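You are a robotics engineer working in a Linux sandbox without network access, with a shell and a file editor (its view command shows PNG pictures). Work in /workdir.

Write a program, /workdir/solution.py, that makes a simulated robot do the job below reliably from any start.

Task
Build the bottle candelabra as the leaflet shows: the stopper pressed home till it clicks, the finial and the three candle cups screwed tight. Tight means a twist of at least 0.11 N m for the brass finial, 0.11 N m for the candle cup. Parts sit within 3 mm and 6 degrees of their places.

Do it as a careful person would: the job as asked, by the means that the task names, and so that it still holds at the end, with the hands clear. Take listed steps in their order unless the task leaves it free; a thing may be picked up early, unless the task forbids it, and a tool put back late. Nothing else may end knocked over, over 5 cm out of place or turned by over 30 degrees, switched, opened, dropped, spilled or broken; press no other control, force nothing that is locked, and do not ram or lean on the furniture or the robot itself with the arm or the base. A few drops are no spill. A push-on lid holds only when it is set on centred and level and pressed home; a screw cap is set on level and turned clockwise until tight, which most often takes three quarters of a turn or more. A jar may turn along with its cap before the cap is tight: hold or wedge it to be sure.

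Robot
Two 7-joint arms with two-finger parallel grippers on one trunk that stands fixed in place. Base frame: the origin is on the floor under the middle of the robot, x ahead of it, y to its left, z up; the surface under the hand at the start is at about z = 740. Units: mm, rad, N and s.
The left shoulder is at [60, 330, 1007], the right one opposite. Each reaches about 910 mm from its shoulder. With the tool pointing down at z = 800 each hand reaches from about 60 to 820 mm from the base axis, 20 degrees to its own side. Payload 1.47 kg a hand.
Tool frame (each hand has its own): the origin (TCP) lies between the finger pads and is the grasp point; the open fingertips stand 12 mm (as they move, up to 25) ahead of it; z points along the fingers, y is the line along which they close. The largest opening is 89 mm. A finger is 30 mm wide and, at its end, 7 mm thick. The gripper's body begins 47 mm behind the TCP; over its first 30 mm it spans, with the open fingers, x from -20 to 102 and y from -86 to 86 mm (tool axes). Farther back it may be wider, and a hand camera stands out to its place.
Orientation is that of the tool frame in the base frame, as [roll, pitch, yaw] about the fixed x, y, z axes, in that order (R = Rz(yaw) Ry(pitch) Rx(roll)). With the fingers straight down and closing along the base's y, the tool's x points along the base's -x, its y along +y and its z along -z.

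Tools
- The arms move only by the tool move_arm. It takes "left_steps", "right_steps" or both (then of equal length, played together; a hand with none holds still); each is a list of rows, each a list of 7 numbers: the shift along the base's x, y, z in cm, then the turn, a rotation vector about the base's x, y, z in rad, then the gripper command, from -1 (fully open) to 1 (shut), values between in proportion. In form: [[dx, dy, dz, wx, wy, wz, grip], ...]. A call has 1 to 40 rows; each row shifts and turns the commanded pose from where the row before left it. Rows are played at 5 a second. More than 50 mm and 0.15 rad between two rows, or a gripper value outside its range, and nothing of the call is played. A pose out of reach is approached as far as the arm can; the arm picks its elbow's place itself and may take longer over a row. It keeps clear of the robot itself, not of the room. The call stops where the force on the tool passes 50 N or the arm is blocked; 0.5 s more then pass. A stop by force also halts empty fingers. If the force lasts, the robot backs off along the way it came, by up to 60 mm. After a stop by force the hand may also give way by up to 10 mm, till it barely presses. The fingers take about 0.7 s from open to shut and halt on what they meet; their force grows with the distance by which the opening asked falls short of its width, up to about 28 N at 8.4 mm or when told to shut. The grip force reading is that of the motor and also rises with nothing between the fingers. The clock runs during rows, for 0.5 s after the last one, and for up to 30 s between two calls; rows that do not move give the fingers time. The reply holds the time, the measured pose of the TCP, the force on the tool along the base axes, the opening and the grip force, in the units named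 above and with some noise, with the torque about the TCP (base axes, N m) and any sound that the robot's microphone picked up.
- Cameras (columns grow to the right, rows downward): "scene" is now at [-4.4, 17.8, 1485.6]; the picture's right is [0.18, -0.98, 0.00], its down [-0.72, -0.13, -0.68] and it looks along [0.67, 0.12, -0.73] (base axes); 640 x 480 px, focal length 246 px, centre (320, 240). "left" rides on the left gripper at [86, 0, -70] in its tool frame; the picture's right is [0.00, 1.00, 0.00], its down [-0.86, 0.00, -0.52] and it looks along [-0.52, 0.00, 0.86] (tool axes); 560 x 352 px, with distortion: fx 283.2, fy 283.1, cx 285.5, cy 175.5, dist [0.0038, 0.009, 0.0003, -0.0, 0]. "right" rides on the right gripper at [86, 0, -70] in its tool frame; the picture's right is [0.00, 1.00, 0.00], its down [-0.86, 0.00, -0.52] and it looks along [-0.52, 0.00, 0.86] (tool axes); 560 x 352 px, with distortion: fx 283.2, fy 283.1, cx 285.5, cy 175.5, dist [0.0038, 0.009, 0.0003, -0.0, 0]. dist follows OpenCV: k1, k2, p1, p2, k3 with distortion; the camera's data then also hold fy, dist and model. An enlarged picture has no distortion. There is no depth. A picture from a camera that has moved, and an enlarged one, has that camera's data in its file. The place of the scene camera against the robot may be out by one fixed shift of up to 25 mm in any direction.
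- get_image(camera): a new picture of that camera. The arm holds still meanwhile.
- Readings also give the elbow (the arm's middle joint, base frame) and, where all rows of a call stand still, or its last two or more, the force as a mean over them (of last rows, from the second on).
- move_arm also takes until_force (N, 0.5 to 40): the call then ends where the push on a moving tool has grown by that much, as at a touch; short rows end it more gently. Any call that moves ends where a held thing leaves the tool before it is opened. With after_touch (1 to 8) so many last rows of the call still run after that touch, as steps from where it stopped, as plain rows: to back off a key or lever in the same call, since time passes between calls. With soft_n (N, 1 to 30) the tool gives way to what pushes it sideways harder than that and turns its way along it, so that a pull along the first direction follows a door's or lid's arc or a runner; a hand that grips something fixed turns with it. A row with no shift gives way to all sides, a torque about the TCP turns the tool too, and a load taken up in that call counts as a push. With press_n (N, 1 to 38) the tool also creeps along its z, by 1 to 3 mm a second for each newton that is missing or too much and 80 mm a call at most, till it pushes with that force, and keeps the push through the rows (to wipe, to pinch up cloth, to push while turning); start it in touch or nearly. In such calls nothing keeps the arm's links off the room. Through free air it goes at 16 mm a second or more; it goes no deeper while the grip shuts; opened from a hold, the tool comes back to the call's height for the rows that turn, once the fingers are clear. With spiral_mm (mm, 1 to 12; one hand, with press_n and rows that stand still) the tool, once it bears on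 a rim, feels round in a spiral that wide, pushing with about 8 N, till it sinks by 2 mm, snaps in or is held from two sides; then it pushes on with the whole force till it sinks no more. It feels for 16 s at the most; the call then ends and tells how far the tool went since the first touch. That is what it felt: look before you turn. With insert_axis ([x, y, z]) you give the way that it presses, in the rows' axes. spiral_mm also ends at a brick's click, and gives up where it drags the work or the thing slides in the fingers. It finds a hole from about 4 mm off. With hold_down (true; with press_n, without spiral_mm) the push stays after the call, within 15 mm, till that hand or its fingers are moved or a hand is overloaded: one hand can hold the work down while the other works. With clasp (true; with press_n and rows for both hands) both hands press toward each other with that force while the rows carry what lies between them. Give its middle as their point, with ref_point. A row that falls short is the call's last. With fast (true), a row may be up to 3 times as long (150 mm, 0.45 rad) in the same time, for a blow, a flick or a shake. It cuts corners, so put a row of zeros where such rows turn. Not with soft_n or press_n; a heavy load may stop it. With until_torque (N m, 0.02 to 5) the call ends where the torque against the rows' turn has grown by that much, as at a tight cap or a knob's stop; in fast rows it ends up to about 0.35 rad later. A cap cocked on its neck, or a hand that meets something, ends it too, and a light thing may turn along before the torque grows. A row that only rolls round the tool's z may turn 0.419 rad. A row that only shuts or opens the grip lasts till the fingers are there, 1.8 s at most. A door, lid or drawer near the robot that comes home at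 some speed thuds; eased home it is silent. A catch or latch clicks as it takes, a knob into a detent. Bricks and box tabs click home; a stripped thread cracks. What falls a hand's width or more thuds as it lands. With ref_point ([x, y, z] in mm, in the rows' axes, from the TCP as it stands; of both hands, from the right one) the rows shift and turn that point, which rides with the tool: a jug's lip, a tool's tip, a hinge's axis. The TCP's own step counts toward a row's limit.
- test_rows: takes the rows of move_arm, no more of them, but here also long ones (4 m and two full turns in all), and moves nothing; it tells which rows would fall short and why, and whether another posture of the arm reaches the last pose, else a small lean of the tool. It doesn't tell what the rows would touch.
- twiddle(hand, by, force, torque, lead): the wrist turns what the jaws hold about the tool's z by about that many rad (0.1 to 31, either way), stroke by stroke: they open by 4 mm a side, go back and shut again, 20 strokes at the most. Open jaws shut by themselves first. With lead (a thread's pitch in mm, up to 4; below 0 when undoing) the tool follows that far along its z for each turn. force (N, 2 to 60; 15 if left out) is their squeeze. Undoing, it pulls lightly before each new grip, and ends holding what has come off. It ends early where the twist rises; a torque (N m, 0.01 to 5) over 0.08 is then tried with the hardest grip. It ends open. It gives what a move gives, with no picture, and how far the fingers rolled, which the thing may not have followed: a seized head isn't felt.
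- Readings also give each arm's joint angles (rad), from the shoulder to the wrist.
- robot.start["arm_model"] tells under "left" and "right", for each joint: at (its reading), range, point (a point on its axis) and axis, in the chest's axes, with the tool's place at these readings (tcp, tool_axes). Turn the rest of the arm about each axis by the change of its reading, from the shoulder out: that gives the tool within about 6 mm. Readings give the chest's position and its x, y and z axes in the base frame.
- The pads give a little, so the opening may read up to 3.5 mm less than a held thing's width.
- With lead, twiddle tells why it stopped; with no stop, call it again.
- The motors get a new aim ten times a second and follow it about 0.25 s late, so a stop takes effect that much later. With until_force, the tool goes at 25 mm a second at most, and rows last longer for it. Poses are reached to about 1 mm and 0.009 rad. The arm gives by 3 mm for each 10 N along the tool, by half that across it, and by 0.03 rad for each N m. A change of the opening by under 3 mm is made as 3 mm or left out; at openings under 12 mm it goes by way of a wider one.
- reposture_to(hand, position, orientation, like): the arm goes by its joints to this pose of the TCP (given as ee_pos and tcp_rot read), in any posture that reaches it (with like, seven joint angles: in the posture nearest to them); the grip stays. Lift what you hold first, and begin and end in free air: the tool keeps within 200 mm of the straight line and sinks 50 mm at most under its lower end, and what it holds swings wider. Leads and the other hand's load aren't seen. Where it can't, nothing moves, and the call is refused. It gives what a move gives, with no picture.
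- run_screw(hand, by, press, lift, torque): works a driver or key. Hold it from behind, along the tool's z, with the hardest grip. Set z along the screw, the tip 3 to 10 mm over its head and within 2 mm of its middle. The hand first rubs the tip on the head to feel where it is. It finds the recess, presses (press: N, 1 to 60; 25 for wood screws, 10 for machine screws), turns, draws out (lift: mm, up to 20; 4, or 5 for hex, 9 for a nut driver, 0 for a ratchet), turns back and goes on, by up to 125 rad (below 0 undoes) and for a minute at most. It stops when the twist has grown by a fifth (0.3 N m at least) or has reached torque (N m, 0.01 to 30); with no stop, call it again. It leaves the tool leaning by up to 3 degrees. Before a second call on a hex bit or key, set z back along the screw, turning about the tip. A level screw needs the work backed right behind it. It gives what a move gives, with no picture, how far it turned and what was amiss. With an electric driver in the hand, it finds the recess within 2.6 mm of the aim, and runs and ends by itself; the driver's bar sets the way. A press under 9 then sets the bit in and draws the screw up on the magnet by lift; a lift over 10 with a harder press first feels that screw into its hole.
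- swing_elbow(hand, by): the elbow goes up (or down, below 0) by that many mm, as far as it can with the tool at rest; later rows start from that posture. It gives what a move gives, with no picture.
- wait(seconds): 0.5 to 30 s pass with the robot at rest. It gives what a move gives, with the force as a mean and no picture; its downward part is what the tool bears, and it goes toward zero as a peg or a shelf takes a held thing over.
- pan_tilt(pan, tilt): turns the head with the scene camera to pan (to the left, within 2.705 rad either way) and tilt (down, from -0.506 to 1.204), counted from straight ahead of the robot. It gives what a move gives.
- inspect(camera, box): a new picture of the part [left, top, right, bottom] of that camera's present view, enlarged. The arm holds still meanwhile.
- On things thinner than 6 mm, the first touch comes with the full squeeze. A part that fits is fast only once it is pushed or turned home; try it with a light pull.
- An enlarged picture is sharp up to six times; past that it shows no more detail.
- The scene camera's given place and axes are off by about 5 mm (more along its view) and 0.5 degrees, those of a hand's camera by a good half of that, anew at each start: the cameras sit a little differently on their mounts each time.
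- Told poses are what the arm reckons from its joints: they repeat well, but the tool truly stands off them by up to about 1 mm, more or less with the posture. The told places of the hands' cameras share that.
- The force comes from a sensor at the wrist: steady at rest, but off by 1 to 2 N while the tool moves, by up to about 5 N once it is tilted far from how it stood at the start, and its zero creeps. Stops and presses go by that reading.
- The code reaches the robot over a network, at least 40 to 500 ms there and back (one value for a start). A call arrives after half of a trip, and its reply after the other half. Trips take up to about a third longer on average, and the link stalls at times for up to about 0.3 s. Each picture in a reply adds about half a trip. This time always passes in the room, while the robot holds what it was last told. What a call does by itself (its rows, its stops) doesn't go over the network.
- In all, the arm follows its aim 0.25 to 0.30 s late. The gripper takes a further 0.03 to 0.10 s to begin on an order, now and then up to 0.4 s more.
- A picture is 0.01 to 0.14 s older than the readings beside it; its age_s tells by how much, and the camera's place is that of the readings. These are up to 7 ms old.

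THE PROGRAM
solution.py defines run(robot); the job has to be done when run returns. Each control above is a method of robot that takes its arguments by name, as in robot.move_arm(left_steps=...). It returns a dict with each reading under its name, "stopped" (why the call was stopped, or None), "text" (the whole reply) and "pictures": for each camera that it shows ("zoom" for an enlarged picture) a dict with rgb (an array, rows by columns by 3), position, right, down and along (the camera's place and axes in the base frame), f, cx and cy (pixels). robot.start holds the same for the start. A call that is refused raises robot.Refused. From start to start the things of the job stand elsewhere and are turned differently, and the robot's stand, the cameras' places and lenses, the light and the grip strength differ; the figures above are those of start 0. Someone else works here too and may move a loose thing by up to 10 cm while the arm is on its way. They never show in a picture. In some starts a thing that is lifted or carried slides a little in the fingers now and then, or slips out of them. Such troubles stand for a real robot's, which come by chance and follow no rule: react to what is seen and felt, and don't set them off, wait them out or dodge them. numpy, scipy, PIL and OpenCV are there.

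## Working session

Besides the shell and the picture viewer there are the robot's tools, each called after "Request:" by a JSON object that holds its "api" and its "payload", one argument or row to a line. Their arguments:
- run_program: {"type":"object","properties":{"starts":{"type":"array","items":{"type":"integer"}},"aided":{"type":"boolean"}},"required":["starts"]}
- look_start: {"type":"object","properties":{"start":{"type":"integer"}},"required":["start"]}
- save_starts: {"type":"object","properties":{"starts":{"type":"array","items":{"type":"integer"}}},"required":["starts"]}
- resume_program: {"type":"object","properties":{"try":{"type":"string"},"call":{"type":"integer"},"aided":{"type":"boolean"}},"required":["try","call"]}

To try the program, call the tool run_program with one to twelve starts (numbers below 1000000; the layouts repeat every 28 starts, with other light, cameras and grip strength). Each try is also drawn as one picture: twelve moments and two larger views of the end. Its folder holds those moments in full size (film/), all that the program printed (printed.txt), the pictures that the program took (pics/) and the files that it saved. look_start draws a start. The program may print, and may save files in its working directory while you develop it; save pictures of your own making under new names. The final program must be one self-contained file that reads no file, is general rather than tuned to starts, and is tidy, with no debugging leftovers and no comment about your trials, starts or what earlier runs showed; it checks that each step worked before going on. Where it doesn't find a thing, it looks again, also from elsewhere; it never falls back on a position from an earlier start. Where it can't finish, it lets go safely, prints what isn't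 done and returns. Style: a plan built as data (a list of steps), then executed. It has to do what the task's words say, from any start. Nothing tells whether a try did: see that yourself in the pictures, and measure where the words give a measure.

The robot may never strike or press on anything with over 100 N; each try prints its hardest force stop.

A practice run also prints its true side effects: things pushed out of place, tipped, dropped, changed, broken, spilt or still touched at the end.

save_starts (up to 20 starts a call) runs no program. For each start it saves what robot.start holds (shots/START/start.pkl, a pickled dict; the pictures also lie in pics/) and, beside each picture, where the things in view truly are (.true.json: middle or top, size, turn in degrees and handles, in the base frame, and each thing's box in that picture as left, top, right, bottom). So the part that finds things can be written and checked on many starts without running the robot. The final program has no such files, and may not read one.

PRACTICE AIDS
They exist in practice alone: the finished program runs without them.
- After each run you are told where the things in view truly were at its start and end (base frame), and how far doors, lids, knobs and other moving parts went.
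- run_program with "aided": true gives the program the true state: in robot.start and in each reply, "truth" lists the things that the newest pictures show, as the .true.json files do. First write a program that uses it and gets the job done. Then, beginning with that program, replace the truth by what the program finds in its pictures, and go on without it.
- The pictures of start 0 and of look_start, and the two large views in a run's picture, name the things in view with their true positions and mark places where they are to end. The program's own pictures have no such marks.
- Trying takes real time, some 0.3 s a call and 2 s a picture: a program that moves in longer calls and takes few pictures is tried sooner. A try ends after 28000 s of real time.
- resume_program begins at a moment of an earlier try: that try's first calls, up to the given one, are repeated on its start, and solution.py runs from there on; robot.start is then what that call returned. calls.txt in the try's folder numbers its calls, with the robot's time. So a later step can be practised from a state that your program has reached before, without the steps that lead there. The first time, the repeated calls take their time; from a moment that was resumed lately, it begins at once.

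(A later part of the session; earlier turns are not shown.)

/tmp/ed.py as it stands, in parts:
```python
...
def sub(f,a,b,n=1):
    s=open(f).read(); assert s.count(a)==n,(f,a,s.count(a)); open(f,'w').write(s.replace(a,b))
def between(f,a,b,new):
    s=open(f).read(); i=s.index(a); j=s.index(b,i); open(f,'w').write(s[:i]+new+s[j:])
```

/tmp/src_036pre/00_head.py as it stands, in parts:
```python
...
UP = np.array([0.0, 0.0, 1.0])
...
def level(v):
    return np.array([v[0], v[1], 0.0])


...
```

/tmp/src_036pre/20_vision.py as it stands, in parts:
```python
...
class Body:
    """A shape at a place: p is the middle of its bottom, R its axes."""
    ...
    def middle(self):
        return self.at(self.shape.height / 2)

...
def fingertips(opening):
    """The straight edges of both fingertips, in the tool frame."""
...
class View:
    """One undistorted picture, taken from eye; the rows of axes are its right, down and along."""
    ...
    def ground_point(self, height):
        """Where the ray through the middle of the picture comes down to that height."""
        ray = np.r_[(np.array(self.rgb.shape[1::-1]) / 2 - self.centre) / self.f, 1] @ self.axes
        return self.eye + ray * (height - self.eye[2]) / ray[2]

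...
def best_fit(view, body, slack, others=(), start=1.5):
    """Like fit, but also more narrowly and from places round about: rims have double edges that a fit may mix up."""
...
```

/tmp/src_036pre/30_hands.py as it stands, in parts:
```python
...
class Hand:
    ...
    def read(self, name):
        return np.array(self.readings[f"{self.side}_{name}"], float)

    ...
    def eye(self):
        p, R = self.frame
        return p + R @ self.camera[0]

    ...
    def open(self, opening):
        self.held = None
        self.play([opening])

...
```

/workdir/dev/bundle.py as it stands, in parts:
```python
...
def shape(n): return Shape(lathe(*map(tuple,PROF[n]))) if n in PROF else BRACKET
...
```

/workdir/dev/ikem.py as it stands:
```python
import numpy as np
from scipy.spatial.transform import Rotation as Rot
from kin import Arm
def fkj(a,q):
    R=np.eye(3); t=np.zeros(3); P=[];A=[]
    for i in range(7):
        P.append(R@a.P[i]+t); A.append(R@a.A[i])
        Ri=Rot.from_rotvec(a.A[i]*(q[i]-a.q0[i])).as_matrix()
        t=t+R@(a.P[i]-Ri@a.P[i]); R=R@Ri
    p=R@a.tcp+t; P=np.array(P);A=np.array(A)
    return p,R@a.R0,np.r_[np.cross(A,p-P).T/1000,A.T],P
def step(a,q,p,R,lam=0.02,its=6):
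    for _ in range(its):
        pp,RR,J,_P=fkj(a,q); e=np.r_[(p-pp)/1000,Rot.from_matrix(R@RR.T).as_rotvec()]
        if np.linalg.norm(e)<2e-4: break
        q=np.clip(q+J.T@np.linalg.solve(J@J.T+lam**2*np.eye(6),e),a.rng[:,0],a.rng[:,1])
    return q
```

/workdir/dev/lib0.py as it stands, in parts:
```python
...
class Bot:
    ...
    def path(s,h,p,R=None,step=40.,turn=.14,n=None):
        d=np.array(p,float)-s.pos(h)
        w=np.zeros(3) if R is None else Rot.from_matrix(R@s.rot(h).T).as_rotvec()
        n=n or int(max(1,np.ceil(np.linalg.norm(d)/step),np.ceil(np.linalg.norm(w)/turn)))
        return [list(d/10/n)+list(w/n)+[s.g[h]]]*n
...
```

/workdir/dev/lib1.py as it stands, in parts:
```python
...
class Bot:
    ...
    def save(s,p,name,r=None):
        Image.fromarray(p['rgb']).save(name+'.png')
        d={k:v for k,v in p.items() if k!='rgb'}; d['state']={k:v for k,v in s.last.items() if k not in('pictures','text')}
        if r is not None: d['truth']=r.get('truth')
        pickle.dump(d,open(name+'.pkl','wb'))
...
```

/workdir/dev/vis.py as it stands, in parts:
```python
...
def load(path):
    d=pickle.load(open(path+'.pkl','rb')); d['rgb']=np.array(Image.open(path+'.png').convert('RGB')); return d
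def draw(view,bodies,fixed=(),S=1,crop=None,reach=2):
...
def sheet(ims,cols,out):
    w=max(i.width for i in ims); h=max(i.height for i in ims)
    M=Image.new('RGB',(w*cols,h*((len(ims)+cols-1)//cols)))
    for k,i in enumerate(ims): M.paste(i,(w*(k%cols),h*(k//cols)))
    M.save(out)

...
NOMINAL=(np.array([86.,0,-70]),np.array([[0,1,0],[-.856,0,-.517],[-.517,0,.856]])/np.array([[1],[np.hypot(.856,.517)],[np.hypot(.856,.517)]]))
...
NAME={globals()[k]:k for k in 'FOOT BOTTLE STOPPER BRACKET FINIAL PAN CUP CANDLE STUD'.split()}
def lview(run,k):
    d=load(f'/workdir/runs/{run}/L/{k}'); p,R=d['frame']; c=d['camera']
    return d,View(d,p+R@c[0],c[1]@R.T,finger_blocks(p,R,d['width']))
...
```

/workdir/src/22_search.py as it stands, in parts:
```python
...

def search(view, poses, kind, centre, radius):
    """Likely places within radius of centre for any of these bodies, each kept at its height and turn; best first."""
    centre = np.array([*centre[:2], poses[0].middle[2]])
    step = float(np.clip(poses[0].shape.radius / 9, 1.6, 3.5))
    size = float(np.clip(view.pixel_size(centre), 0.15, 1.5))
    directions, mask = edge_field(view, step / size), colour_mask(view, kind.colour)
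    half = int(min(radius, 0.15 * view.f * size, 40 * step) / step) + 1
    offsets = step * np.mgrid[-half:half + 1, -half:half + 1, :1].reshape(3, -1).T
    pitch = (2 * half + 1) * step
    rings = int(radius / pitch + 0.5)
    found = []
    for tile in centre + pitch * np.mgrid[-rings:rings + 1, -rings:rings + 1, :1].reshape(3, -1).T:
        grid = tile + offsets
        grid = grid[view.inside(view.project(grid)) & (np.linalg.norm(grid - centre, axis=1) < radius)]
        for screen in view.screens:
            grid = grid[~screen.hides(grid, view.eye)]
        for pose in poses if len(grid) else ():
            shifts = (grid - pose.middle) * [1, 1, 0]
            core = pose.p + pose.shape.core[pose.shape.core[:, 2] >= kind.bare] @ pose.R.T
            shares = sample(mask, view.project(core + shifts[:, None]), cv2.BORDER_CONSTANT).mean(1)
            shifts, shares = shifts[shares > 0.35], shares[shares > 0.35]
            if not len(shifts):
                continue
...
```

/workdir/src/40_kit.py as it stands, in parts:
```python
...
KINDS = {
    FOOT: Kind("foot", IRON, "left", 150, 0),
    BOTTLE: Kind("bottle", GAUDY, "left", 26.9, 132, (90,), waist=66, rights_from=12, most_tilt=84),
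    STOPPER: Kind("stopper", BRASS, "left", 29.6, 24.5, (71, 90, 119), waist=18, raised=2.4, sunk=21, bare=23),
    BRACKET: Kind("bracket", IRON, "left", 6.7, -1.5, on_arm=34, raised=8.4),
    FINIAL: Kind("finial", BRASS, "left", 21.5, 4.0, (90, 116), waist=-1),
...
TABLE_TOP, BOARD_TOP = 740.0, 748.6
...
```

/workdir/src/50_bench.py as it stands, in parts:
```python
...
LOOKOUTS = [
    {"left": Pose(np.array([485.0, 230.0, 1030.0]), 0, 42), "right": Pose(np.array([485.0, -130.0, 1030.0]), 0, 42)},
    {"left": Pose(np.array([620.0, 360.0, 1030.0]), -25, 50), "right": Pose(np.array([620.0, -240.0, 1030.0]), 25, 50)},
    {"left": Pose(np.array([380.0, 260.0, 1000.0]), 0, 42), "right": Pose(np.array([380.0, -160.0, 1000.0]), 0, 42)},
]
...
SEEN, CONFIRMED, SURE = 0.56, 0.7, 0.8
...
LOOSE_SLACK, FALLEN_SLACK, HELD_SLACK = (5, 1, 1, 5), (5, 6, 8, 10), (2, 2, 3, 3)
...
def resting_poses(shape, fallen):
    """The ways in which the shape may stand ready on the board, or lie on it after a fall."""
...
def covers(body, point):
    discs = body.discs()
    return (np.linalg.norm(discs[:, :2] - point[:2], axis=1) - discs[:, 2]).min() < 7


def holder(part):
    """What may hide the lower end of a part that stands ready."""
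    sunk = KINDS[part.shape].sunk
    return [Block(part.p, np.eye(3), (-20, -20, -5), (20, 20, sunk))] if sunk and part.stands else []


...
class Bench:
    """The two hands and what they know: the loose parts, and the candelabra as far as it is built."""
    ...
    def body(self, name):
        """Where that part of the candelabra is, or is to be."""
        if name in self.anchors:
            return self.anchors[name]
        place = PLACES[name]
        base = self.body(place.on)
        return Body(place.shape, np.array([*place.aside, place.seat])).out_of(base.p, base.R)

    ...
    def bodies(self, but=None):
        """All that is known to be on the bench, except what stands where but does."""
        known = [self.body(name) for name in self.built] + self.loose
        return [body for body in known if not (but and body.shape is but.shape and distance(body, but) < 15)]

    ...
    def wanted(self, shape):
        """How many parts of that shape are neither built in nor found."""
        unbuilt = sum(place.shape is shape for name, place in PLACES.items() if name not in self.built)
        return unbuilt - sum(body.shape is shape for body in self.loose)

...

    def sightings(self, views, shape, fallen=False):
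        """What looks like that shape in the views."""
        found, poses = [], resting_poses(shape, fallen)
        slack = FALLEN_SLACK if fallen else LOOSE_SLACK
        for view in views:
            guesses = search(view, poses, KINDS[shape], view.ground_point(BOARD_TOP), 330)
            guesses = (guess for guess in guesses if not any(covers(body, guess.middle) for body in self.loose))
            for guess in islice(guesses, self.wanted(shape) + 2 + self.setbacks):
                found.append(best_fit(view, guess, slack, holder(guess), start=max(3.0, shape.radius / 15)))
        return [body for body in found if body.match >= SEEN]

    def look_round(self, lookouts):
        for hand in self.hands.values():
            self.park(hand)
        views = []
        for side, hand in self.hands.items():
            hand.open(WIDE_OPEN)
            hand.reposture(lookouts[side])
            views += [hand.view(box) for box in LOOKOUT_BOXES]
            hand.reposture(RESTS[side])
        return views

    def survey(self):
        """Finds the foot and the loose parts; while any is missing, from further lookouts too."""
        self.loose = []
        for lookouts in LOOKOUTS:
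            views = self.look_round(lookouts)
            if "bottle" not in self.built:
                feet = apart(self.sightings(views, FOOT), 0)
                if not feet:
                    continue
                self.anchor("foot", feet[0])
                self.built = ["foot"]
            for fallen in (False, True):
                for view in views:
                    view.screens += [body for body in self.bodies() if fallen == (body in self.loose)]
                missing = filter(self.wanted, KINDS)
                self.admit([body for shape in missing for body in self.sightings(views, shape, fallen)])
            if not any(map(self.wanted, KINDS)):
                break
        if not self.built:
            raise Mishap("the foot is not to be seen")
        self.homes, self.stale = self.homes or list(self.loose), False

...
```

```bash
cd /workdir && cat > /tmp/e2.py <<'E'
exec(open('/tmp/ed.py').read())
S='/workdir/src/22_search.py'
between(S,'def search(','    step = float','''def search(view, poses, kind, others, radius=330):
    """Likely places in the view for any of these bodies, each kept at its height and turn; the best first."""
    centre = level(view.ground_point(BOARD_TOP)) + poses[0].middle[2] * UP
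''')
sub(S,"for screen in view.screens:","for screen in [*others, *view.screens]:")
between(B,'    def sightings(','    def look_round','''    def sightings(self, views, shape, fallen=False):
        """What looks like that shape in the views, apart from what is known."""
        found, poses, known = [], resting_poses(shape, fallen), self.bodies()
        slack = FALLEN_SLACK if fallen else LOOSE_SLACK
        for view in views:
            guesses = search(view, poses, KINDS[shape], known)
            guesses = (guess for guess in guesses if not any(covers(body, guess.middle) for body in self.loose))
            for guess in islice(guesses, self.wanted(shape) + 2 + self.setbacks):
                found.append(best_fit(view, guess, slack, known + holder(guess), start=max(3.0, shape.radius / 15)))
        return [body for body in found if body.match >= SEEN]

''')
sub(B,'''        self.loose = []
        for lookouts in LOOKOUTS:
            views = self.look_round(lookouts)
            if "bottle" not in self.built:
''','''        self.loose, self.built = [], self.built if "bottle" in self.built else []
        for lookouts in LOOKOUTS:
            views = self.look_round(lookouts)
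            if not self.built:
''')
sub(B,'''                for view in views:
                    view.screens += [body for body in self.bodies() if fallen == (body in self.loose)]
''','')
E
python3 /tmp/e2.py && grep -n "search\|sightings\|screens" dev/mock2.py dev/build.py dev/hook_drop.py dev/harness*.py 2>/dev/null; ls dev; cat dev/build.py
```

```text
dev/mock2.py:89:Bench.sightings=lambda s,views,shape,fallen=False:[replace(b,match=.9) for b in WORLD if b.shape is shape and (fallen or b.stands)]
abstract.py
build.py
bundle.py
cams.pkl
cond.py
e1.py
e10.py
e11.py
e12.py
e13.py
e14.py
e15.py
e16.py
e2.py
e3.py
e4.py
e5.py
e6.py
e7.py
e8.py
e9.py
harness.py
hook_drop.py
ikem.py
kin.py
lg.sh
lib0.py
lib1.py
mock0.py
mock1.py
mock2.py
montage.py
mounts.pkl
old_vision.py
rect.py
slides.py
vis.py
import glob,sys
src=''.join(open(f).read() for f in sorted(glob.glob('/workdir/src/*.py')))
if len(sys.argv)>1:
    src+=open('/workdir/dev/harness.py').read()
    for a in sys.argv[2:]: src+='\n'+(open(a).read() if a.endswith('.py') else a)+'\n'
open('/workdir/solution.py','w').write(src)
```

```bash
cd /workdir && cat dev/harness.py && cat > /tmp/sv.py <<'E'
exec(open('/workdir/dev/vis.py').read())
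import time,re
run=sys.argv[1]; ks=sys.argv[2].split(',')
b=Bench.__new__(Bench); b.loose,b.homes,b.built,b.anchors,b.steadier,b.setbacks,b.begun=[],[],[],{},None,0,set()
b.look_round=lambda l:[lview(run,k)[1] for k in ks]
b.look_over=lambda hand,body,*a: print('near look at',NAME[body.shape],body.middle.round(),round(body.lean),round(body.match,2)) 
class Hd: bearing=lambda s,p:0
b.hands={'l':Hd()}
LOOKOUTS[1:]=[]
t=time.time(); b.survey(); print(round(time.time()-t),'s')
for x in b.bodies(): print(NAME[x.shape],x.p.round(1),round(x.lean),round(x.match,2),end=' | ')
print()
E
ls runs/035_start24/L | grep S | head -8; (python3 /tmp/sv.py 035_start24 S1,S2,S3,S4 & python3 /tmp/sv.py 035_start22 S1,S2,S3,S4; wait)
```

```text
# ================================================================ DEV HARNESS
import pickle as _pk, os as _os, time as _time, traceback as _tb, json as _json
np.set_printoptions(precision=1, suppress=True, linewidth=250)
_real_run = run
_D = dict(n=0, looks=0, truth=[], t=0.0, job=None)
_NAMES = {v: k for k, v in dict(FOOT=FOOT, BOTTLE=BOTTLE, STOPPER=STOPPER, BRACKET=BRACKET, FINIAL=FINIAL, PAN=PAN, CUP=CUP, CANDLE=CANDLE, STUD=STUD).items()}
_TN = dict(FOOT='foot', BOTTLE='banded bottle', STOPPER='stopper', BRACKET='bracket', FINIAL='finial', PAN='drip pan', CUP='cup', CANDLE='red candle', STUD='bracket')
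DEV = dict(stop_after=None, resume=None, save=True)
def _log(*a):
    with open('log.txt', 'a') as f: print(*a, file=f)
def _f(v, d=1): return '[' + ' '.join(f'{x:.{d}f}' for x in v) + ']'
def _dump(b): return b and (_NAMES.get(b.shape), b.p, b.R, b.match)
def _undump(t): return t and Body(globals()[t[0]], *t[1:])
def _true(body):
    nm = _NAMES.get(body.shape); c = [x for x in _D['truth'] if _TN[nm] in x['name']]
    if not c: return ''
    x = min(c, key=lambda x: np.linalg.norm(np.array(x['centre']) - body.middle)); p = np.array(x['centre'], float)
    if nm in ('BRACKET', 'STUD'):
        p = p - 18 * heading(x['yaw'] + 90)
        if nm == 'STUD': p = min((p + ARM * heading(x['yaw'] + 90 + 120 * k) for k in range(3)), key=lambda q: np.linalg.norm(q - body.middle))
    return f" | true {_f(p[:2], 0)} z{_f(x['foot_top_z'], 0)} yaw {x.get('yaw')} tilt {x.get('tilt')}"
class _Proxy:
    def __init__(s, r): s.r = r; s.start = r.start; s.Refused = r.Refused
    def __getattr__(s, name):
        def call(**k):
            try: r = getattr(s.r, name)(**k)
            except s.r.Refused as e: _log('REFUSED', name, e, str(k)[:600]); raise
            _D['n'] += 1; _D['t'] = r.get('time', _D['t']); _D['last'] = r
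            if r.get('truth'): _D['truth'] = r['truth']
            if name in ('reposture_to', 'swing_elbow'):
                h = k['hand']; _log(f"#{_D['n']} [{_D['t']:.0f}] {name} {h} p={_f(r[h+'_ee_pos'])} E={_f(r[h+'_elbow'],0)} q={_f(r[h+'_joint angles'],2)}", r['stopped'], *[l[:120] for l in r['text'].split('\n') if not l.startswith(('left', 'right', 'chest', 'head', 'time', 'stopped'))])
            if name == 'move_arm':
                h = 'left' if 'left_steps' in k else 'right'; hand = _D['job'].hands[h]; rows = k[h + '_steps']
                p = np.array(r[h + '_ee_pos']); R = Rotation.from_euler('xyz', r[h + '_tcp_rot']).as_matrix()
                extra = [l[:120] for l in r['text'].split('\n') if not l.startswith(('left', 'right', 'chest', 'head', 'time', 'stopped'))]
                who = [f.name for f in _tb.extract_stack()[:-1] if f.name not in ('play', 'move', 'call', 'lift', 'open', 'wrapped')][-1]
                _log(f"#{_D['n']} [{_D['t']:.0f}] {who} {h[0]}{len(rows)} p={_f(p)} e={_f(p - hand.aim.p)} az={np.degrees(np.arctan2(R[0,1],-R[1,1])):.1f}/{hand.aim.azimuth:.0f} t={np.degrees(np.arctan2(R[2,0],-R[2,2])):.1f}",
                     f"F={_f(r[h+'_ft_force'])} T={_f(r[h+'_torque'],2)} w={r[h+'_width']}", (r['stopped'] or '')[11:90], *extra, _true(hand.held.out_of(p, R)) if hand.held else '', f"|| E={_f(r[h+'_elbow'],0)} q={_f(r[h+'_joint angles'],2)}")
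            return r
        return call
_locate0 = Bench.locate
def _locate(s, hand, guess, slack, reach=4.0, variants=()):
    global SEEN
    least = SEEN; SEEN = -1; b = _locate0(s, hand, guess, slack, reach, variants); SEEN = least; _D['looks'] += 1; k = _D['looks']
    who = _tb.extract_stack()[-2].name; tool = b.within(*hand.frame)
    _log(f"   L{k} {who} {_NAMES[b.shape]} m={b.match:.2f}{' FAIL' * (b.match < least)} p={_f(b.p)} d={_f(b.p - guess.p)} lean={b.lean:.1f} yaw={b.yaw:.1f} tool={_f(tool.p)}{_true(b)}")
    if DEV['save']:
        pic = hand.readings['pictures']['zoom']; _os.makedirs('L', exist_ok=True)
        cv2.imwrite(f'L/{k}.png', np.asarray(pic['rgb'])[..., ::-1])
        _pk.dump(dict(f=pic['f'], cx=pic['cx'], cy=pic['cy'], frame=hand.frame, width=hand.width, camera=hand.camera, side=hand.side, who=who, guess=_dump(guess), fit=_dump(b), slack=slack, reach=reach,
                      others=[_dump(o) for o in s.bodies(but=guess) if not (guess.shape is STUD and o.shape is BRACKET)] + ([_dump(hand.load)] if hand.held and hand.held.shape is not guess.shape else []), truth=_D['truth']), open(f'L/{k}.pkl', 'wb'))
    return b if b.match >= least else None
Bench.locate = _locate
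_view0 = Hand.view
def _view(s, box, with_fingers=True):
    v = _view0(s, box, with_fingers)
    if any(box is b for b in LOOKOUT_BOXES):
        k = _D['S'] = _D.get('S', 0) + 1; pic = s.readings['pictures']['zoom']; _os.makedirs('L', exist_ok=True)
        if s.robot.start.get('truth') and box is LOOKOUT_BOXES[-1] and k <= 4: s.robot.get_image(camera=s.side)
        cv2.imwrite(f'L/S{k}.png', np.asarray(pic['rgb'])[..., ::-1])
        _pk.dump(dict(f=pic['f'], cx=pic['cx'], cy=pic['cy'], frame=s.frame, width=s.width, camera=s.camera, side=s.side, truth=_D['truth'], built=[_dump(_D['job'].body(n)) for n in _D['job'].built], names=list(_D['job'].built)), open(f'L/S{k}.pkl', 'wb'))
    return v
Hand.view = _view
_survey0 = Bench.survey
def _survey(s):
    t = _time.process_time(); _survey0(s)
    _log(f"   SURVEY (S{_D.get('S')}) cpu {_time.process_time() - t:.0f}")
    for b in s.loose: _log(f"      {_NAMES[b.shape]} m={b.match:.2f} p={_f(b.p)} lean={b.lean:.0f} yaw={b.yaw:.0f}{_true(b)}")
Bench.survey = _survey
PLAN[1] = (PLAN[1][0], _survey)
_mi = Mishap.__init__
def _mishap(s, *a): _log('   MISHAP', *a); _mi(s, *a)
Mishap.__init__ = _mishap
def _state(job):
    return dict(loose=[_dump(b) for b in job.loose], built=list(job.built), anchors={k: _dump(b) for k, b in job.anchors.items()}, steadier=job.steadier and job.steadier.side, homes=[_dump(b) for b in job.homes], stale=job.stale, begun=set(job.begun),
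                hands={k: dict(camera=h.camera, opening=h.opening, held=_dump(h.held), aim=(h.aim.p, h.aim.azimuth, h.aim.tilt), sent=h.sent) for k, h in job.hands.items()}, n=_D['n'])
def _restore(job, st):
    job.loose = [_undump(t) for t in st['loose']]; job.built = st['built']; job.anchors = {k: _undump(t) for k, t in st['anchors'].items()}; job.steadier = job.hands.get(st['steadier']); job.homes = [_undump(t) for t in st['homes']]; job.stale = st["stale"]; job.begun = st.get("begun", set(st["built"]) - {"foot"}); _D['n'] = st['n']
    for k, h in job.hands.items():
        x = st['hands'][k]; h.camera, h.opening, h.held, h.aim, h.sent = x['camera'], x['opening'], _undump(x['held']), Pose(*x['aim']), x['sent']
_carry0 = carry_out
def carry_out(job, words, *rest):
    _D['job'] = job; k = [s[0] for s in PLAN].index(words)
    if DEV['resume']:
        path, first = DEV['resume']
        if k < first: return True
        if k == first: _restore(job, _pk.load(open(f'{path}/L/state{k}.pkl', 'rb')))
    _os.makedirs('L', exist_ok=True); _pk.dump(_state(job), open(f'L/state{k}.pkl', 'wb'))
    _log(f"== {k} {words} (call {_D['n']}, t {_D['t']:.0f})")
    if DEV.get('hook'): DEV['hook'](job, k)
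    ok = _carry0(job, words, *rest)
    if k == DEV['stop_after']: raise SystemExit
    return ok
def run(robot):
    open('log.txt', 'w').close()
    try: _real_run(_Proxy(robot))
    except SystemExit: pass
    except Exception: _log(_tb.format_exc()); print(_tb.format_exc()[-600:])
S1.pkl
S1.png
S10.pkl
S10.png
S11.pkl
S11.png
S12.pkl
S12.png
near look at PAN [ 574. -222.  754.] 0 0.79
near look at PAN [ 574. -222.  751.] 172 0.88
62 s
FOOT [686.   68.2 748.6] 0 0.0 | PAN [574.2 -66.  748.6] 0 0.99 | CUP [ 645.9 -145.6  748.3] 0 0.99 | CUP [ 645.9 -215.6  748.4] 1 0.98 | CUP [645.6 -76.  748.3] 0 0.97 | CANDLE [722.3 -81.2 748.4] 0 0.97 | PAN [ 574.3 -143.9  748.7] 0 0.96 | STOPPER [575.3 203.1 748.6] 0 0.95 | CANDLE [ 722.5 -145.6  748.4] 0 0.95 | BOTTLE [707.9 207.6 748.3] 0 0.94 | BRACKET [644.5 313.2 756.3] 0 0.94 | CANDLE [ 722.5 -210.5  748.4] 1 0.92 | FINIAL [568.7 132.8 748.4] 0 0.85 | 
near look at PAN [ 574. -222.  754.] 0 0.79
near look at PAN [ 574. -222.  752.] 173 0.89
65 s
FOOT [684.9  68.9 748.6] 0 0.0 | PAN [574.9 -65.9 748.7] 0 1.0 | PAN [ 574.8 -143.9  748.7] 0 1.0 | CUP [ 646.4 -215.8  748.4] 1 0.99 | CUP [ 646.4 -145.8  748.3] 0 0.98 | CUP [646.4 -76.1 748.4] 0 0.98 | CANDLE [ 723.3 -211.1  748.3] 1 0.97 | CANDLE [723.3 -81.4 748.3] 1 0.97 | BOTTLE [709.4 207.9 748.4] 0 0.96 | CANDLE [ 723.6 -146.6  748.2] 1 0.95 | BRACKET [646.5 314.8 756.7] 0 0.93 | STOPPER [574.9 202.6 750.7] 1 0.9 | FINIAL [569.8 133.3 748.4] 0 0.87 | 
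```

```bash
cd /workdir && (timeout 500 python3 dev/abstract.py BRACKET 5 25 & timeout 500 python3 dev/abstract.py STOPPER 3 25; wait)
```

```text
BRACKET bad 0 of 25 fetches [24  1] 7s
BAD 751 133 lean 71 facing -60 ['no grip']
BAD 770 114 lean 92 facing -105 ['no grip']
STOPPER bad 2 of 25 fetches [ 1  4 15  4  1] 311s
```

```bash
cd /workdir && for r in 035_start24 035_start22; do sed -n '/== 1 /,/== 2 /p' runs/$r/log.txt | grep -v "^#" | cut -c1-170 | head -8; done; (timeout 550 python3 dev/mock2.py 1 & timeout 550 python3 dev/mock2.py 2; wait) 2>&1 | tail -20
```

```text
== 1 find the foot and the parts (call 6, t 10)
   L1 look_over PAN m=0.93 p=[574.6 -221.9 748.6] d=[0.1 -0.2 -0.2] lean=0.1 yaw=0.1 tool=[-10.9 0.5 105.0] | true [575 -221] z[749 760] yaw 0.0 tilt 0
   SURVEY (S4) cpu 68
      PAN m=1.00 p=[574.9 -65.9 748.7] lean=0 yaw=0 | true [575 -65] z[749 760] yaw 0.0 tilt 0
      PAN m=1.00 p=[574.8 -143.9 748.7] lean=0 yaw=0 | true [575 -143] z[749 760] yaw 0.0 tilt 0
      CUP m=0.99 p=[646.4 -215.8 748.4] lean=1 yaw=-0 | true [647 -215] z[749 782] yaw 0.0 tilt 0
      CUP m=0.98 p=[646.4 -145.8 748.3] lean=0 yaw=-0 | true [647 -145] z[749 782] yaw 0.0 tilt 0
      CUP m=0.98 p=[646.4 -76.1 748.4] lean=0 yaw=0 | true [647 -75] z[749 782] yaw 0.0 tilt 0
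== 1 find the foot and the parts (call 6, t 10)
   L1 look_over PAN m=0.95 p=[574.1 -220.4 748.6] d=[0.1 1.3 -0.1] lean=0.1 yaw=0.1 tool=[-9.9 -2.7 104.1] | true [575 -221] z[749 760] yaw 0.0 tilt 0
   SURVEY (S4) cpu 67
      PAN m=0.99 p=[574.2 -66.0 748.6] lean=0 yaw=0 | true [575 -65] z[749 760] yaw 0.0 tilt 0
      CUP m=0.99 p=[645.9 -145.6 748.3] lean=0 yaw=-0 | true [647 -145] z[749 782] yaw 0.0 tilt 0
      CUP m=0.98 p=[645.9 -215.6 748.4] lean=1 yaw=-0 | true [647 -215] z[749 782] yaw 0.0 tilt 0
      CUP m=0.97 p=[645.6 -76.0 748.3] lean=0 yaw=-0 | true [647 -75] z[749 782] yaw 0.0 tilt 0
      CANDLE m=0.97 p=[722.3 -81.2 748.4] lean=0 yaw=-0 | true [725 -80] z[749 819] yaw 0.0 tilt 0
1 The candelabra is built. time 1075 calls 372 {'elbow': -477.63, 'repost': 12.0, 'q1': 1.4, 'low': 1023.17, 'swing': 9.0}
2 The candelabra is built. time 1074 calls 372 {'elbow': -439.27, 'repost': 12.0, 'q1': 1.42, 'low': 1023.15, 'swing': 9.0}
```

```bash
cd /workdir && python3 dev/build.py && python3 -m py_compile solution.py && awk 'length>120' solution.py | wc -l && python3 -m pyflakes solution.py 2>/dev/null; wc -l solution.py; grep -n "DEV\|pickle" solution.py | head; cp solution.py /tmp/sol_036.py
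```

```text
0
1694 solution.py
```

Request:
{"api": "run_program", "payload": {
  "starts": [110,111,112,113]
}}

```text
start 110: the program ran to its end; ended at 1356 s after 558 calls; force stops 0; side effects: none; picture: runs/036_start110/film.png
truly, at the start (base frame, mm): small banded bottle middle [710.0, 210.0, 824.0], turned 0.0 degrees; three-armed bracket middle [663.0, 315.0, 775.0], turned -90.0 degrees; drip pan middle [575.0, -65.0, 754.0], turned 0.0 degrees; short red candle middle [725.0, -80.0, 784.0], turned 0.0 degrees; drip pan middle [575.0, -143.0, 754.0], turned 0.0 degrees; short red candle middle [725.0, -145.0, 784.0], turned 0.0 degrees; drip pan middle [575.0, -221.0, 754.0], turned 0.0 degrees; short red candle middle [725.0, -210.0, 784.0], turned 0.0 degrees; brass stopper middle [575.0, 205.0, 779.0], turned 0.0 degrees; brass finial middle [570.0, 135.0, 765.0], turned 0.0 degrees; candle cup middle [647.0, -75.0, 765.0], turned 0.0 degrees; candle cup middle [647.0, -145.0, 765.0], turned 0.0 degrees; candle cup middle [647.0, -215.0, 765.0], turned 0.0 degrees; work board middle [650.0, 70.0, 756.0], turned -90.0 degrees; iron foot middle [685.0, 70.0, 766.0], turned -90.0 degrees
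truly, at the end (base frame, mm): small banded bottle middle [684.0, 68.0, 834.0], turned -14.0 degrees; three-armed bracket middle [702.0, 67.0, 939.0], turned -91.0 degrees; drip pan middle [756.0, 67.0, 954.0], turned -8.0 degrees; short red candle middle [756.0, 66.0, 999.0], turned -31.0 degrees; drip pan middle [650.0, 131.0, 954.0], turned 7.0 degrees; short red candle middle [649.0, 131.0, 999.0], turned 42.0 degrees; drip pan middle [646.0, 7.0, 954.0], turned 15.0 degrees; short red candle middle [647.0, 6.0, 999.0], turned 20.0 degrees; brass stopper middle [684.0, 68.0, 915.0], turned 9.0 degrees; brass finial middle [684.0, 68.0, 953.0], turned 48.0 degrees; candle cup middle [756.0, 66.0, 968.0], turned 48.0 degrees; candle cup middle [649.0, 131.0, 968.0], turned 59.0 degrees; candle cup middle [646.0, 6.0, 968.0], turned 44.0 degrees; tea towel middle [677.0, -489.0, 761.0], its own corners [[565.0, -495.0, 741.0], [656.0, -537.0, 741.0], [805.0, -512.0, 741.0], [662.0, -516.0, 799.0]], 20% lying open; folded yellow t-shirt middle [668.0, 608.0, 771.0], turned -89.0 degrees; folded yellow t-shirt middle [679.0, 601.0, 750.0], turned -91.0 degrees
The candelabra is built.

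start 111: the program ran to its end; ended at 1195 s after 568 calls; force stops 0; side effects: none; picture: runs/036_start111/film.png
truly, at the start (base frame, mm): small banded bottle middle [710.0, 210.0, 824.0], turned 0.0 degrees; three-armed bracket middle [663.0, 315.0, 775.0], turned -90.0 degrees; drip pan middle [575.0, -65.0, 754.0], turned 0.0 degrees; short red candle middle [725.0, -80.0, 784.0], turned 0.0 degrees; drip pan middle [575.0, -143.0, 754.0], turned 0.0 degrees; short red candle middle [725.0, -145.0, 784.0], turned 0.0 degrees; drip pan middle [575.0, -221.0, 754.0], turned 0.0 degrees; short red candle middle [725.0, -210.0, 784.0], turned 0.0 degrees; brass stopper middle [575.0, 205.0, 779.0], turned 0.0 degrees; brass finial middle [570.0, 135.0, 765.0], turned 0.0 degrees; candle cup middle [647.0, -75.0, 765.0], turned 0.0 degrees; candle cup middle [647.0, -145.0, 765.0], turned 0.0 degrees; candle cup middle [647.0, -215.0, 765.0], turned 0.0 degrees; work board middle [650.0, 70.0, 756.0], turned -90.0 degrees; iron foot middle [685.0, 70.0, 766.0], turned -90.0 degrees
truly, at the end (base frame, mm): small banded bottle middle [685.0, 69.0, 834.0], turned -12.0 degrees; three-armed bracket middle [703.0, 69.0, 939.0], turned -91.0 degrees; drip pan middle [756.0, 69.0, 954.0], turned -2.0 degrees; short red candle middle [757.0, 68.0, 999.0], turned -32.0 degrees; drip pan middle [650.0, 131.0, 954.0], turned 8.0 degrees; short red candle middle [649.0, 132.0, 999.0], turned 43.0 degrees; drip pan middle [649.0, 7.0, 954.0], turned 17.0 degrees; short red candle middle [648.0, 7.0, 999.0], turned 20.0 degrees; brass stopper middle [685.0, 69.0, 915.0], turned 11.0 degrees; brass finial middle [685.0, 69.0, 953.0],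 turned -110.0 degrees; candle cup middle [757.0, 68.0, 968.0], turned 6.0 degrees; candle cup middle [650.0, 132.0, 968.0], turned 59.0 degrees; candle cup middle [648.0, 7.0, 968.0], turned 36.0 degrees; tea towel middle [677.0, -489.0, 761.0], its own corners [[565.0, -495.0, 741.0], [656.0, -537.0, 741.0], [805.0, -512.0, 741.0], [662.0, -516.0, 799.0]], 20% lying open; folded yellow t-shirt middle [668.0, 608.0, 771.0], turned -89.0 degrees; folded yellow t-shirt middle [679.0, 601.0, 750.0], turned -91.0 degrees
The candelabra is built.

start 112: the program ran to its end; ended at 1204 s after 566 calls; force stops 0; side effects: none; picture: runs/036_start112/film.png
truly, at the start (base frame, mm): small banded bottle middle [710.0, 210.0, 824.0], turned 0.0 degrees; three-armed bracket middle [663.0, 315.0, 775.0], turned -90.0 degrees; drip pan middle [575.0, -65.0, 754.0], turned 0.0 degrees; short red candle middle [725.0, -80.0, 784.0], turned 0.0 degrees; drip pan middle [575.0, -143.0, 754.0], turned 0.0 degrees; short red candle middle [725.0, -145.0, 784.0], turned 0.0 degrees; drip pan middle [575.0, -221.0, 754.0], turned 0.0 degrees; short red candle middle [725.0, -210.0, 784.0], turned 0.0 degrees; brass stopper middle [575.0, 205.0, 779.0], turned 0.0 degrees; brass finial middle [570.0, 135.0, 765.0], turned 0.0 degrees; candle cup middle [647.0, -75.0, 765.0], turned 0.0 degrees; candle cup middle [647.0, -145.0, 765.0], turned 0.0 degrees; candle cup middle [647.0, -215.0, 765.0], turned 0.0 degrees; work board middle [650.0, 70.0, 756.0], turned -90.0 degrees; iron foot middle [685.0, 70.0, 766.0], turned -90.0 degrees
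truly, at the end (base frame, mm): small banded bottle middle [685.0, 69.0, 834.0], turned -11.0 degrees; three-armed bracket middle [704.0, 69.0, 939.0], turned -89.0 degrees; drip pan middle [757.0, 70.0, 954.0], turned -6.0 degrees; short red candle middle [758.0, 70.0, 999.0], turned -31.0 degrees; drip pan middle [650.0, 131.0, 954.0], turned 9.0 degrees; short red candle middle [650.0, 131.0, 999.0], turned 43.0 degrees; drip pan middle [650.0, 7.0, 954.0], turned 17.0 degrees; short red candle middle [650.0, 6.0, 999.0], turned 20.0 degrees; brass stopper middle [685.0, 69.0, 915.0], turned 11.0 degrees; brass finial middle [685.0, 69.0, 953.0], turned -110.0 degrees; candle cup middle [758.0, 70.0, 968.0], turned 4.0 degrees; candle cup middle [649.0, 131.0, 968.0], turned 60.0 degrees; candle cup middle [650.0, 6.0, 968.0], turned 46.0 degrees; tea towel middle [677.0, -489.0, 761.0], its own corners [[565.0, -495.0, 741.0], [656.0, -537.0, 741.0], [805.0, -512.0, 741.0], [662.0, -516.0, 799.0]], 20% lying open; folded yellow t-shirt middle [668.0, 608.0, 771.0], turned -89.0 degrees; folded yellow t-shirt middle [679.0, 601.0, 750.0], turned -91.0 degrees
The candelabra is built.

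start 113: the program ran to its end; ended at 1573 s after 621 calls; force stops 0; side effects: none; picture: runs/036_start113/film.png
truly, at the start (base frame, mm): small banded bottle middle [710.0, 210.0, 824.0], turned 0.0 degrees; three-armed bracket middle [663.0, 315.0, 775.0], turned -90.0 degrees; drip pan middle [575.0, -65.0, 754.0], turned 0.0 degrees; short red candle middle [725.0, -80.0, 784.0], turned 0.0 degrees; drip pan middle [575.0, -143.0, 754.0], turned 0.0 degrees; short red candle middle [725.0, -145.0, 784.0], turned 0.0 degrees; drip pan middle [575.0, -221.0, 754.0], turned 0.0 degrees; short red candle middle [725.0, -210.0, 784.0], turned 0.0 degrees; brass stopper middle [575.0, 205.0, 779.0], turned 0.0 degrees; brass finial middle [570.0, 135.0, 765.0], turned 0.0 degrees; candle cup middle [647.0, -75.0, 765.0], turned 0.0 degrees; candle cup middle [647.0, -145.0, 765.0], turned 0.0 degrees; candle cup middle [647.0, -215.0, 765.0], turned 0.0 degrees; work board middle [650.0, 70.0, 756.0], turned -90.0 degrees; iron foot middle [685.0, 70.0, 766.0], turned -90.0 degrees
truly, at the end (base frame, mm): small banded bottle middle [685.0, 69.0, 834.0], turned -12.0 degrees; three-armed bracket middle [703.0, 68.0, 939.0], turned -92.0 degrees; drip pan middle [756.0, 67.0, 954.0], turned -8.0 degrees; short red candle middle [757.0, 67.0, 999.0], turned -31.0 degrees; drip pan middle [651.0, 132.0, 954.0], turned 8.0 degrees; short red candle middle [651.0, 132.0, 999.0], turned 43.0 degrees; drip pan middle [647.0, 8.0, 954.0], turned 16.0 degrees; short red candle middle [647.0, 8.0, 999.0], turned 20.0 degrees; brass stopper middle [685.0, 69.0, 915.0], turned 11.0 degrees; brass finial middle [685.0, 69.0, 953.0],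 turned 34.0 degrees; candle cup middle [757.0, 67.0, 968.0], turned 1.0 degrees; candle cup middle [651.0, 132.0, 968.0], turned 59.0 degrees; candle cup middle [647.0, 7.0, 968.0], turned 39.0 degrees; tea towel middle [677.0, -489.0, 761.0], its own corners [[565.0, -495.0, 741.0], [656.0, -537.0, 741.0], [805.0, -512.0, 741.0], [662.0, -516.0, 799.0]], 20% lying open; folded yellow t-shirt middle [668.0, 608.0, 771.0], turned -89.0 degrees; folded yellow t-shirt middle [679.0, 601.0, 750.0], turned -91.0 degrees
Trying to calibrate the hand cameras and raise the elbows: the left camera does not see its fingertips.
The candelabra is built.
```

```bash
cd /workdir && ls runs/036_start113/pics | head -12; head -14 runs/036_start113/calls.txt | cut -c1-200
```

```text
000_left.json
000_left.png
000_right.json
000_right.png
000_scene.json
000_scene.png
002_zoom.json
002_zoom.png
012_zoom.json
012_zoom.png
016_zoom.json
016_zoom.png
1 1.1 s move_arm
2 1.6 s inspect
3 9.2 s move_arm
4 10.7 s swing_elbow
5 12.4 s reposture_to
6 19.0 s move_arm
7 20.5 s swing_elbow
8 22.4 s reposture_to
9 23.6 s move_arm
10 24.2 s inspect
11 26.4 s reposture_to
12 27.6 s move_arm
13 28.1 s inspect
14 29.7 s reposture_to
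```

View /workdir/runs/036_start113/film.png

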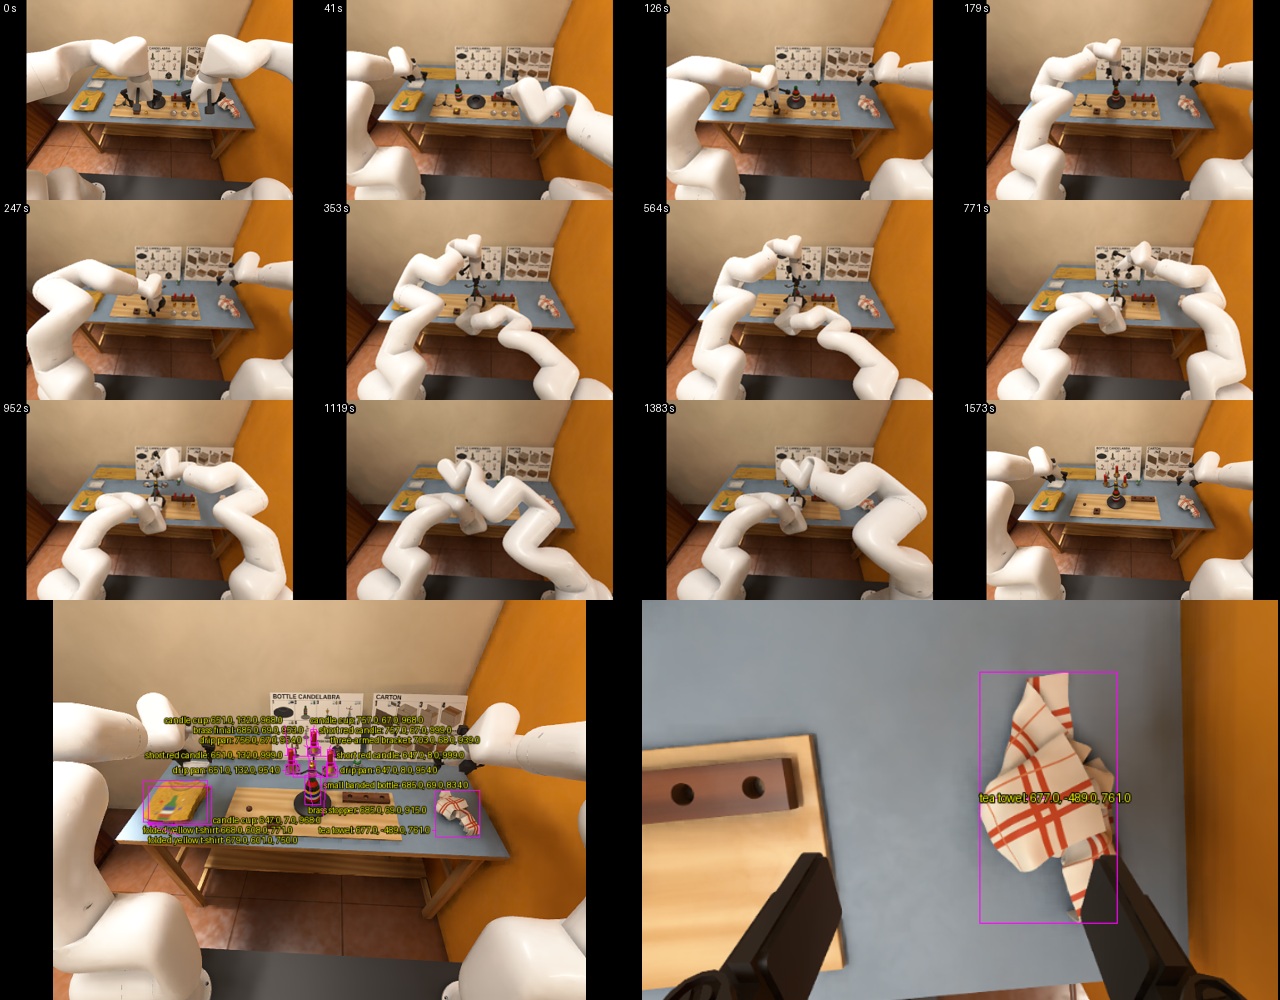

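```bash
cd /workdir && python3 - <<'E'
from PIL import Image
ims=[Image.open(f'runs/036_start{s}/pics/{k}_zoom.png').convert('RGB') for s,k in ((113,'002'),(113,'012'),(112,'002'))]
M=Image.new('RGB',(sum(i.width for i in ims),max(i.height for i in ims))); x=0
for i in ims: M.paste(i,(x,0)); x+=i.width
M.save('/tmp/m.png'); print(M.size)
E
cat runs/036_start113/pics/002_zoom.json | head -c 600; for s in 110 111 112 113; do echo; echo $s; ls runs/036_start$s/pics | wc -l; done
```

```text
(1680, 350)
{"position": [290.7, 106.3, 1136.5], "right": [0.0004, 1.0, 0.0004], "down": [0.856, -0.0005, 0.5169], "along": [0.5169, 0.0002, -0.856], "f": 408.4, "cx": 280.6, "cy": 94.6, "age_s": 0.031}
110
178

111
176

112
176

113
178
```

View /tmp/m.png

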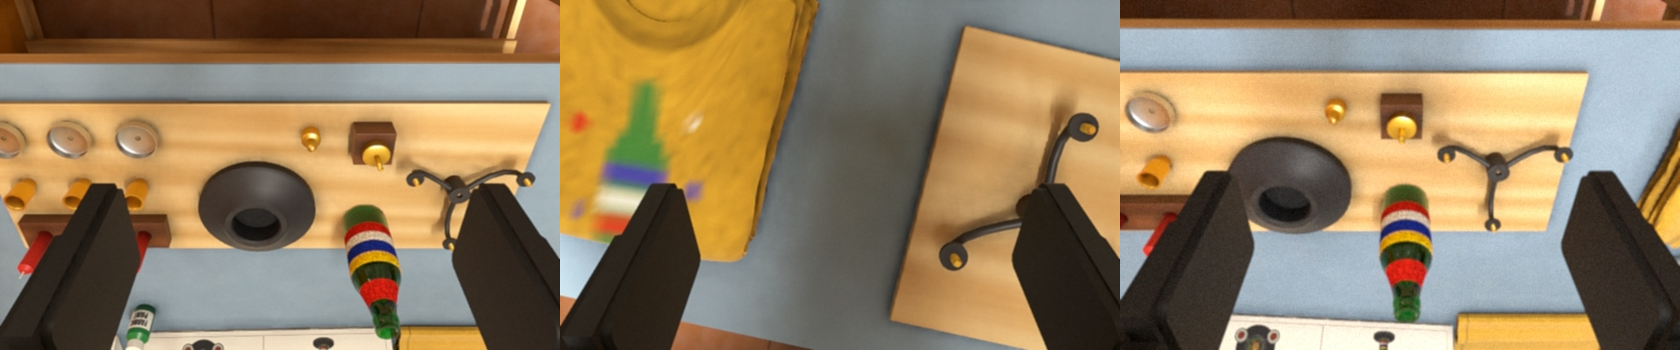

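```bash
cd /workdir && cat > /tmp/cal.py <<'E'
exec(open('/workdir/dev/vis.py').read())
import json
rows=[];ims=[]
seen=set()
for r in sorted(glob.glob('runs/0[23]*_start*'),reverse=True):
    st=r.split('start')[1]
    if st in seen: continue
    fs=sorted(glob.glob(r+'/pics/*_zoom.json'))[:3]
    out=[]
    for f in fs:
        j=json.load(open(f))
        if not 400<j['f']<416: continue
        j['rgb']=np.array(Image.open(f[:-5]+'.png').convert('RGB'))
        v=View(j,NOMINAL[0],NOMINAL[1])
        b=best_fit(v,Body(fingertips(88.7),np.zeros(3),np.eye(3)),(3,3,.3,.3),start=5)
        out.append(f"{os.path.basename(f)[:3]} m={b.match:.2f} p={b.p.round(1)}")
        if st=='113': ims.append(draw(v,[b],S=1.5))
    if out: seen.add(st); print(st,' | '.join(out))
sheet(ims,2,'/tmp/m.png')
E
python3 /tmp/cal.py
```

```text
113 002 m=0.75 p=[-0.2  4.1 -4.5] | 012 m=0.94 p=[-0.2  4.4 -5.5] | 016 m=0.98 p=[ 1.8 -1.9 -0.3]
112 002 m=1.00 p=[ 1.4  2.2 -2.6] | 006 m=0.99 p=[-1.2  1.7  1. ]
111 002 m=0.98 p=[ 0.1 -0.5  0.2] | 006 m=0.98 p=[ 4.  -0.2 -3.8]
110 002 m=0.97 p=[-1.5  2.   4. ] | 006 m=0.98 p=[-0.1  0.8 -3.1]
25 002 m=0.97 p=[-2.4  0.7  3.7] | 006 m=1.00 p=[0.1 0.3 0.7]
24 002 m=0.97 p=[-2.8  1.6  3.7] | 006 m=0.97 p=[ 2.7 -0.8 -6.8]
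22 002 m=1.00 p=[ 1.   2.3 -4. ] | 006 m=0.98 p=[-1.3 -1.   3.6]
21 002 m=1.00 p=[ 3.5 -0.8 -2.3] | 006 m=0.96 p=[ 3.1 -0.7 -2. ]
23 002 m=0.99 p=[-2.2  0.3 -1.7] | 006 m=0.95 p=[ 4.2 -2.1 -5.1]
20 002 m=1.00 p=[ 5.1  1.2 -1.5] | 006 m=0.99 p=[ 0.4  2.1 -3.9]
19 002 m=0.97 p=[-0.7 -0.4  1. ] | 006 m=0.96 p=[0.8 0.1 3.1]
18 002 m=0.99 p=[-0.  -5.4  4.3] | 006 m=0.99 p=[-1.9  0.1  6.4]
17 002 m=0.99 p=[-0.  -0.4  0.8] | 006 m=0.98 p=[-1.4  2.7 -2.3]
16 002 m=0.99 p=[ 1.8  0.1 -5.4] | 006 m=0.98 p=[ 1.7 -1.1  0.2]
15 002 m=0.97 p=[-2.3  2.2  1.3] | 006 m=0.98 p=[0.2 0.7 0.1]
14 002 m=0.99 p=[-1.3  1.4  2.2] | 006 m=0.99 p=[ 2.1 -3.7 -0.7]
13 002 m=0.93 p=[-2.9  0.9 -1. ] | 006 m=0.95 p=[ 2.7  3.3 -3.8]
4 002 m=1.00 p=[ 0.9 -1.  -0.8] | 006 m=0.97 p=[ 2.1 -0.4 -2.3]
3 002 m=0.96 p=[-2.2 -1.8 -2.3] | 006 m=0.98 p=[ 0.9  2.9 -1.5]
11 002 m=1.00 p=[0.3 1.2 2.4] | 006 m=0.98 p=[ 6.2  1.5 -3.6]
0 002 m=0.98 p=[ 3.9 -1.1 -3.2] | 006 m=0.99 p=[ 1.9  1.2 -1.9]
12 002 m=0.99 p=[-0.4 -1.1  0.5] | 006 m=0.98 p=[-3.  -0.1  1.3]
8 002 m=0.98 p=[ 2.7  0.8 -3.4] | 006 m=0.93 p=[-1.1 -2.   4. ]
6 002 m=0.99 p=[ 0.4  1.3 -1.2] | 006 m=1.00 p=[-0.8 -0.3  0.2]
5 002 m=0.99 p=[ 2.1 -0.7  0.2] | 006 m=0.99 p=[ 1.   0.  -4.5]
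2 002 m=1.00 p=[ 0.3  2.3 -0.1] | 006 m=0.98 p=[ 0.3 -2.1  1.9]
9 002 m=0.99 p=[-1.3  0.6 -3.8] | 006 m=0.97 p=[ 0.5  1.1 -2.7]
7 002 m=0.94 p=[ 4.1 -1.  -6. ] | 006 m=0.99 p=[ 0.6  2.3 -1.6]
10 002 m=0.99 p=[-1.4  1.1  1.9] | 006 m=0.98 p=[0.1 0.9 4.7]
1 002 m=0.96 p=[-2.4  0.8  1.3] | 006 m=0.98 p=[ 1.7  3.2 -0.8]
```

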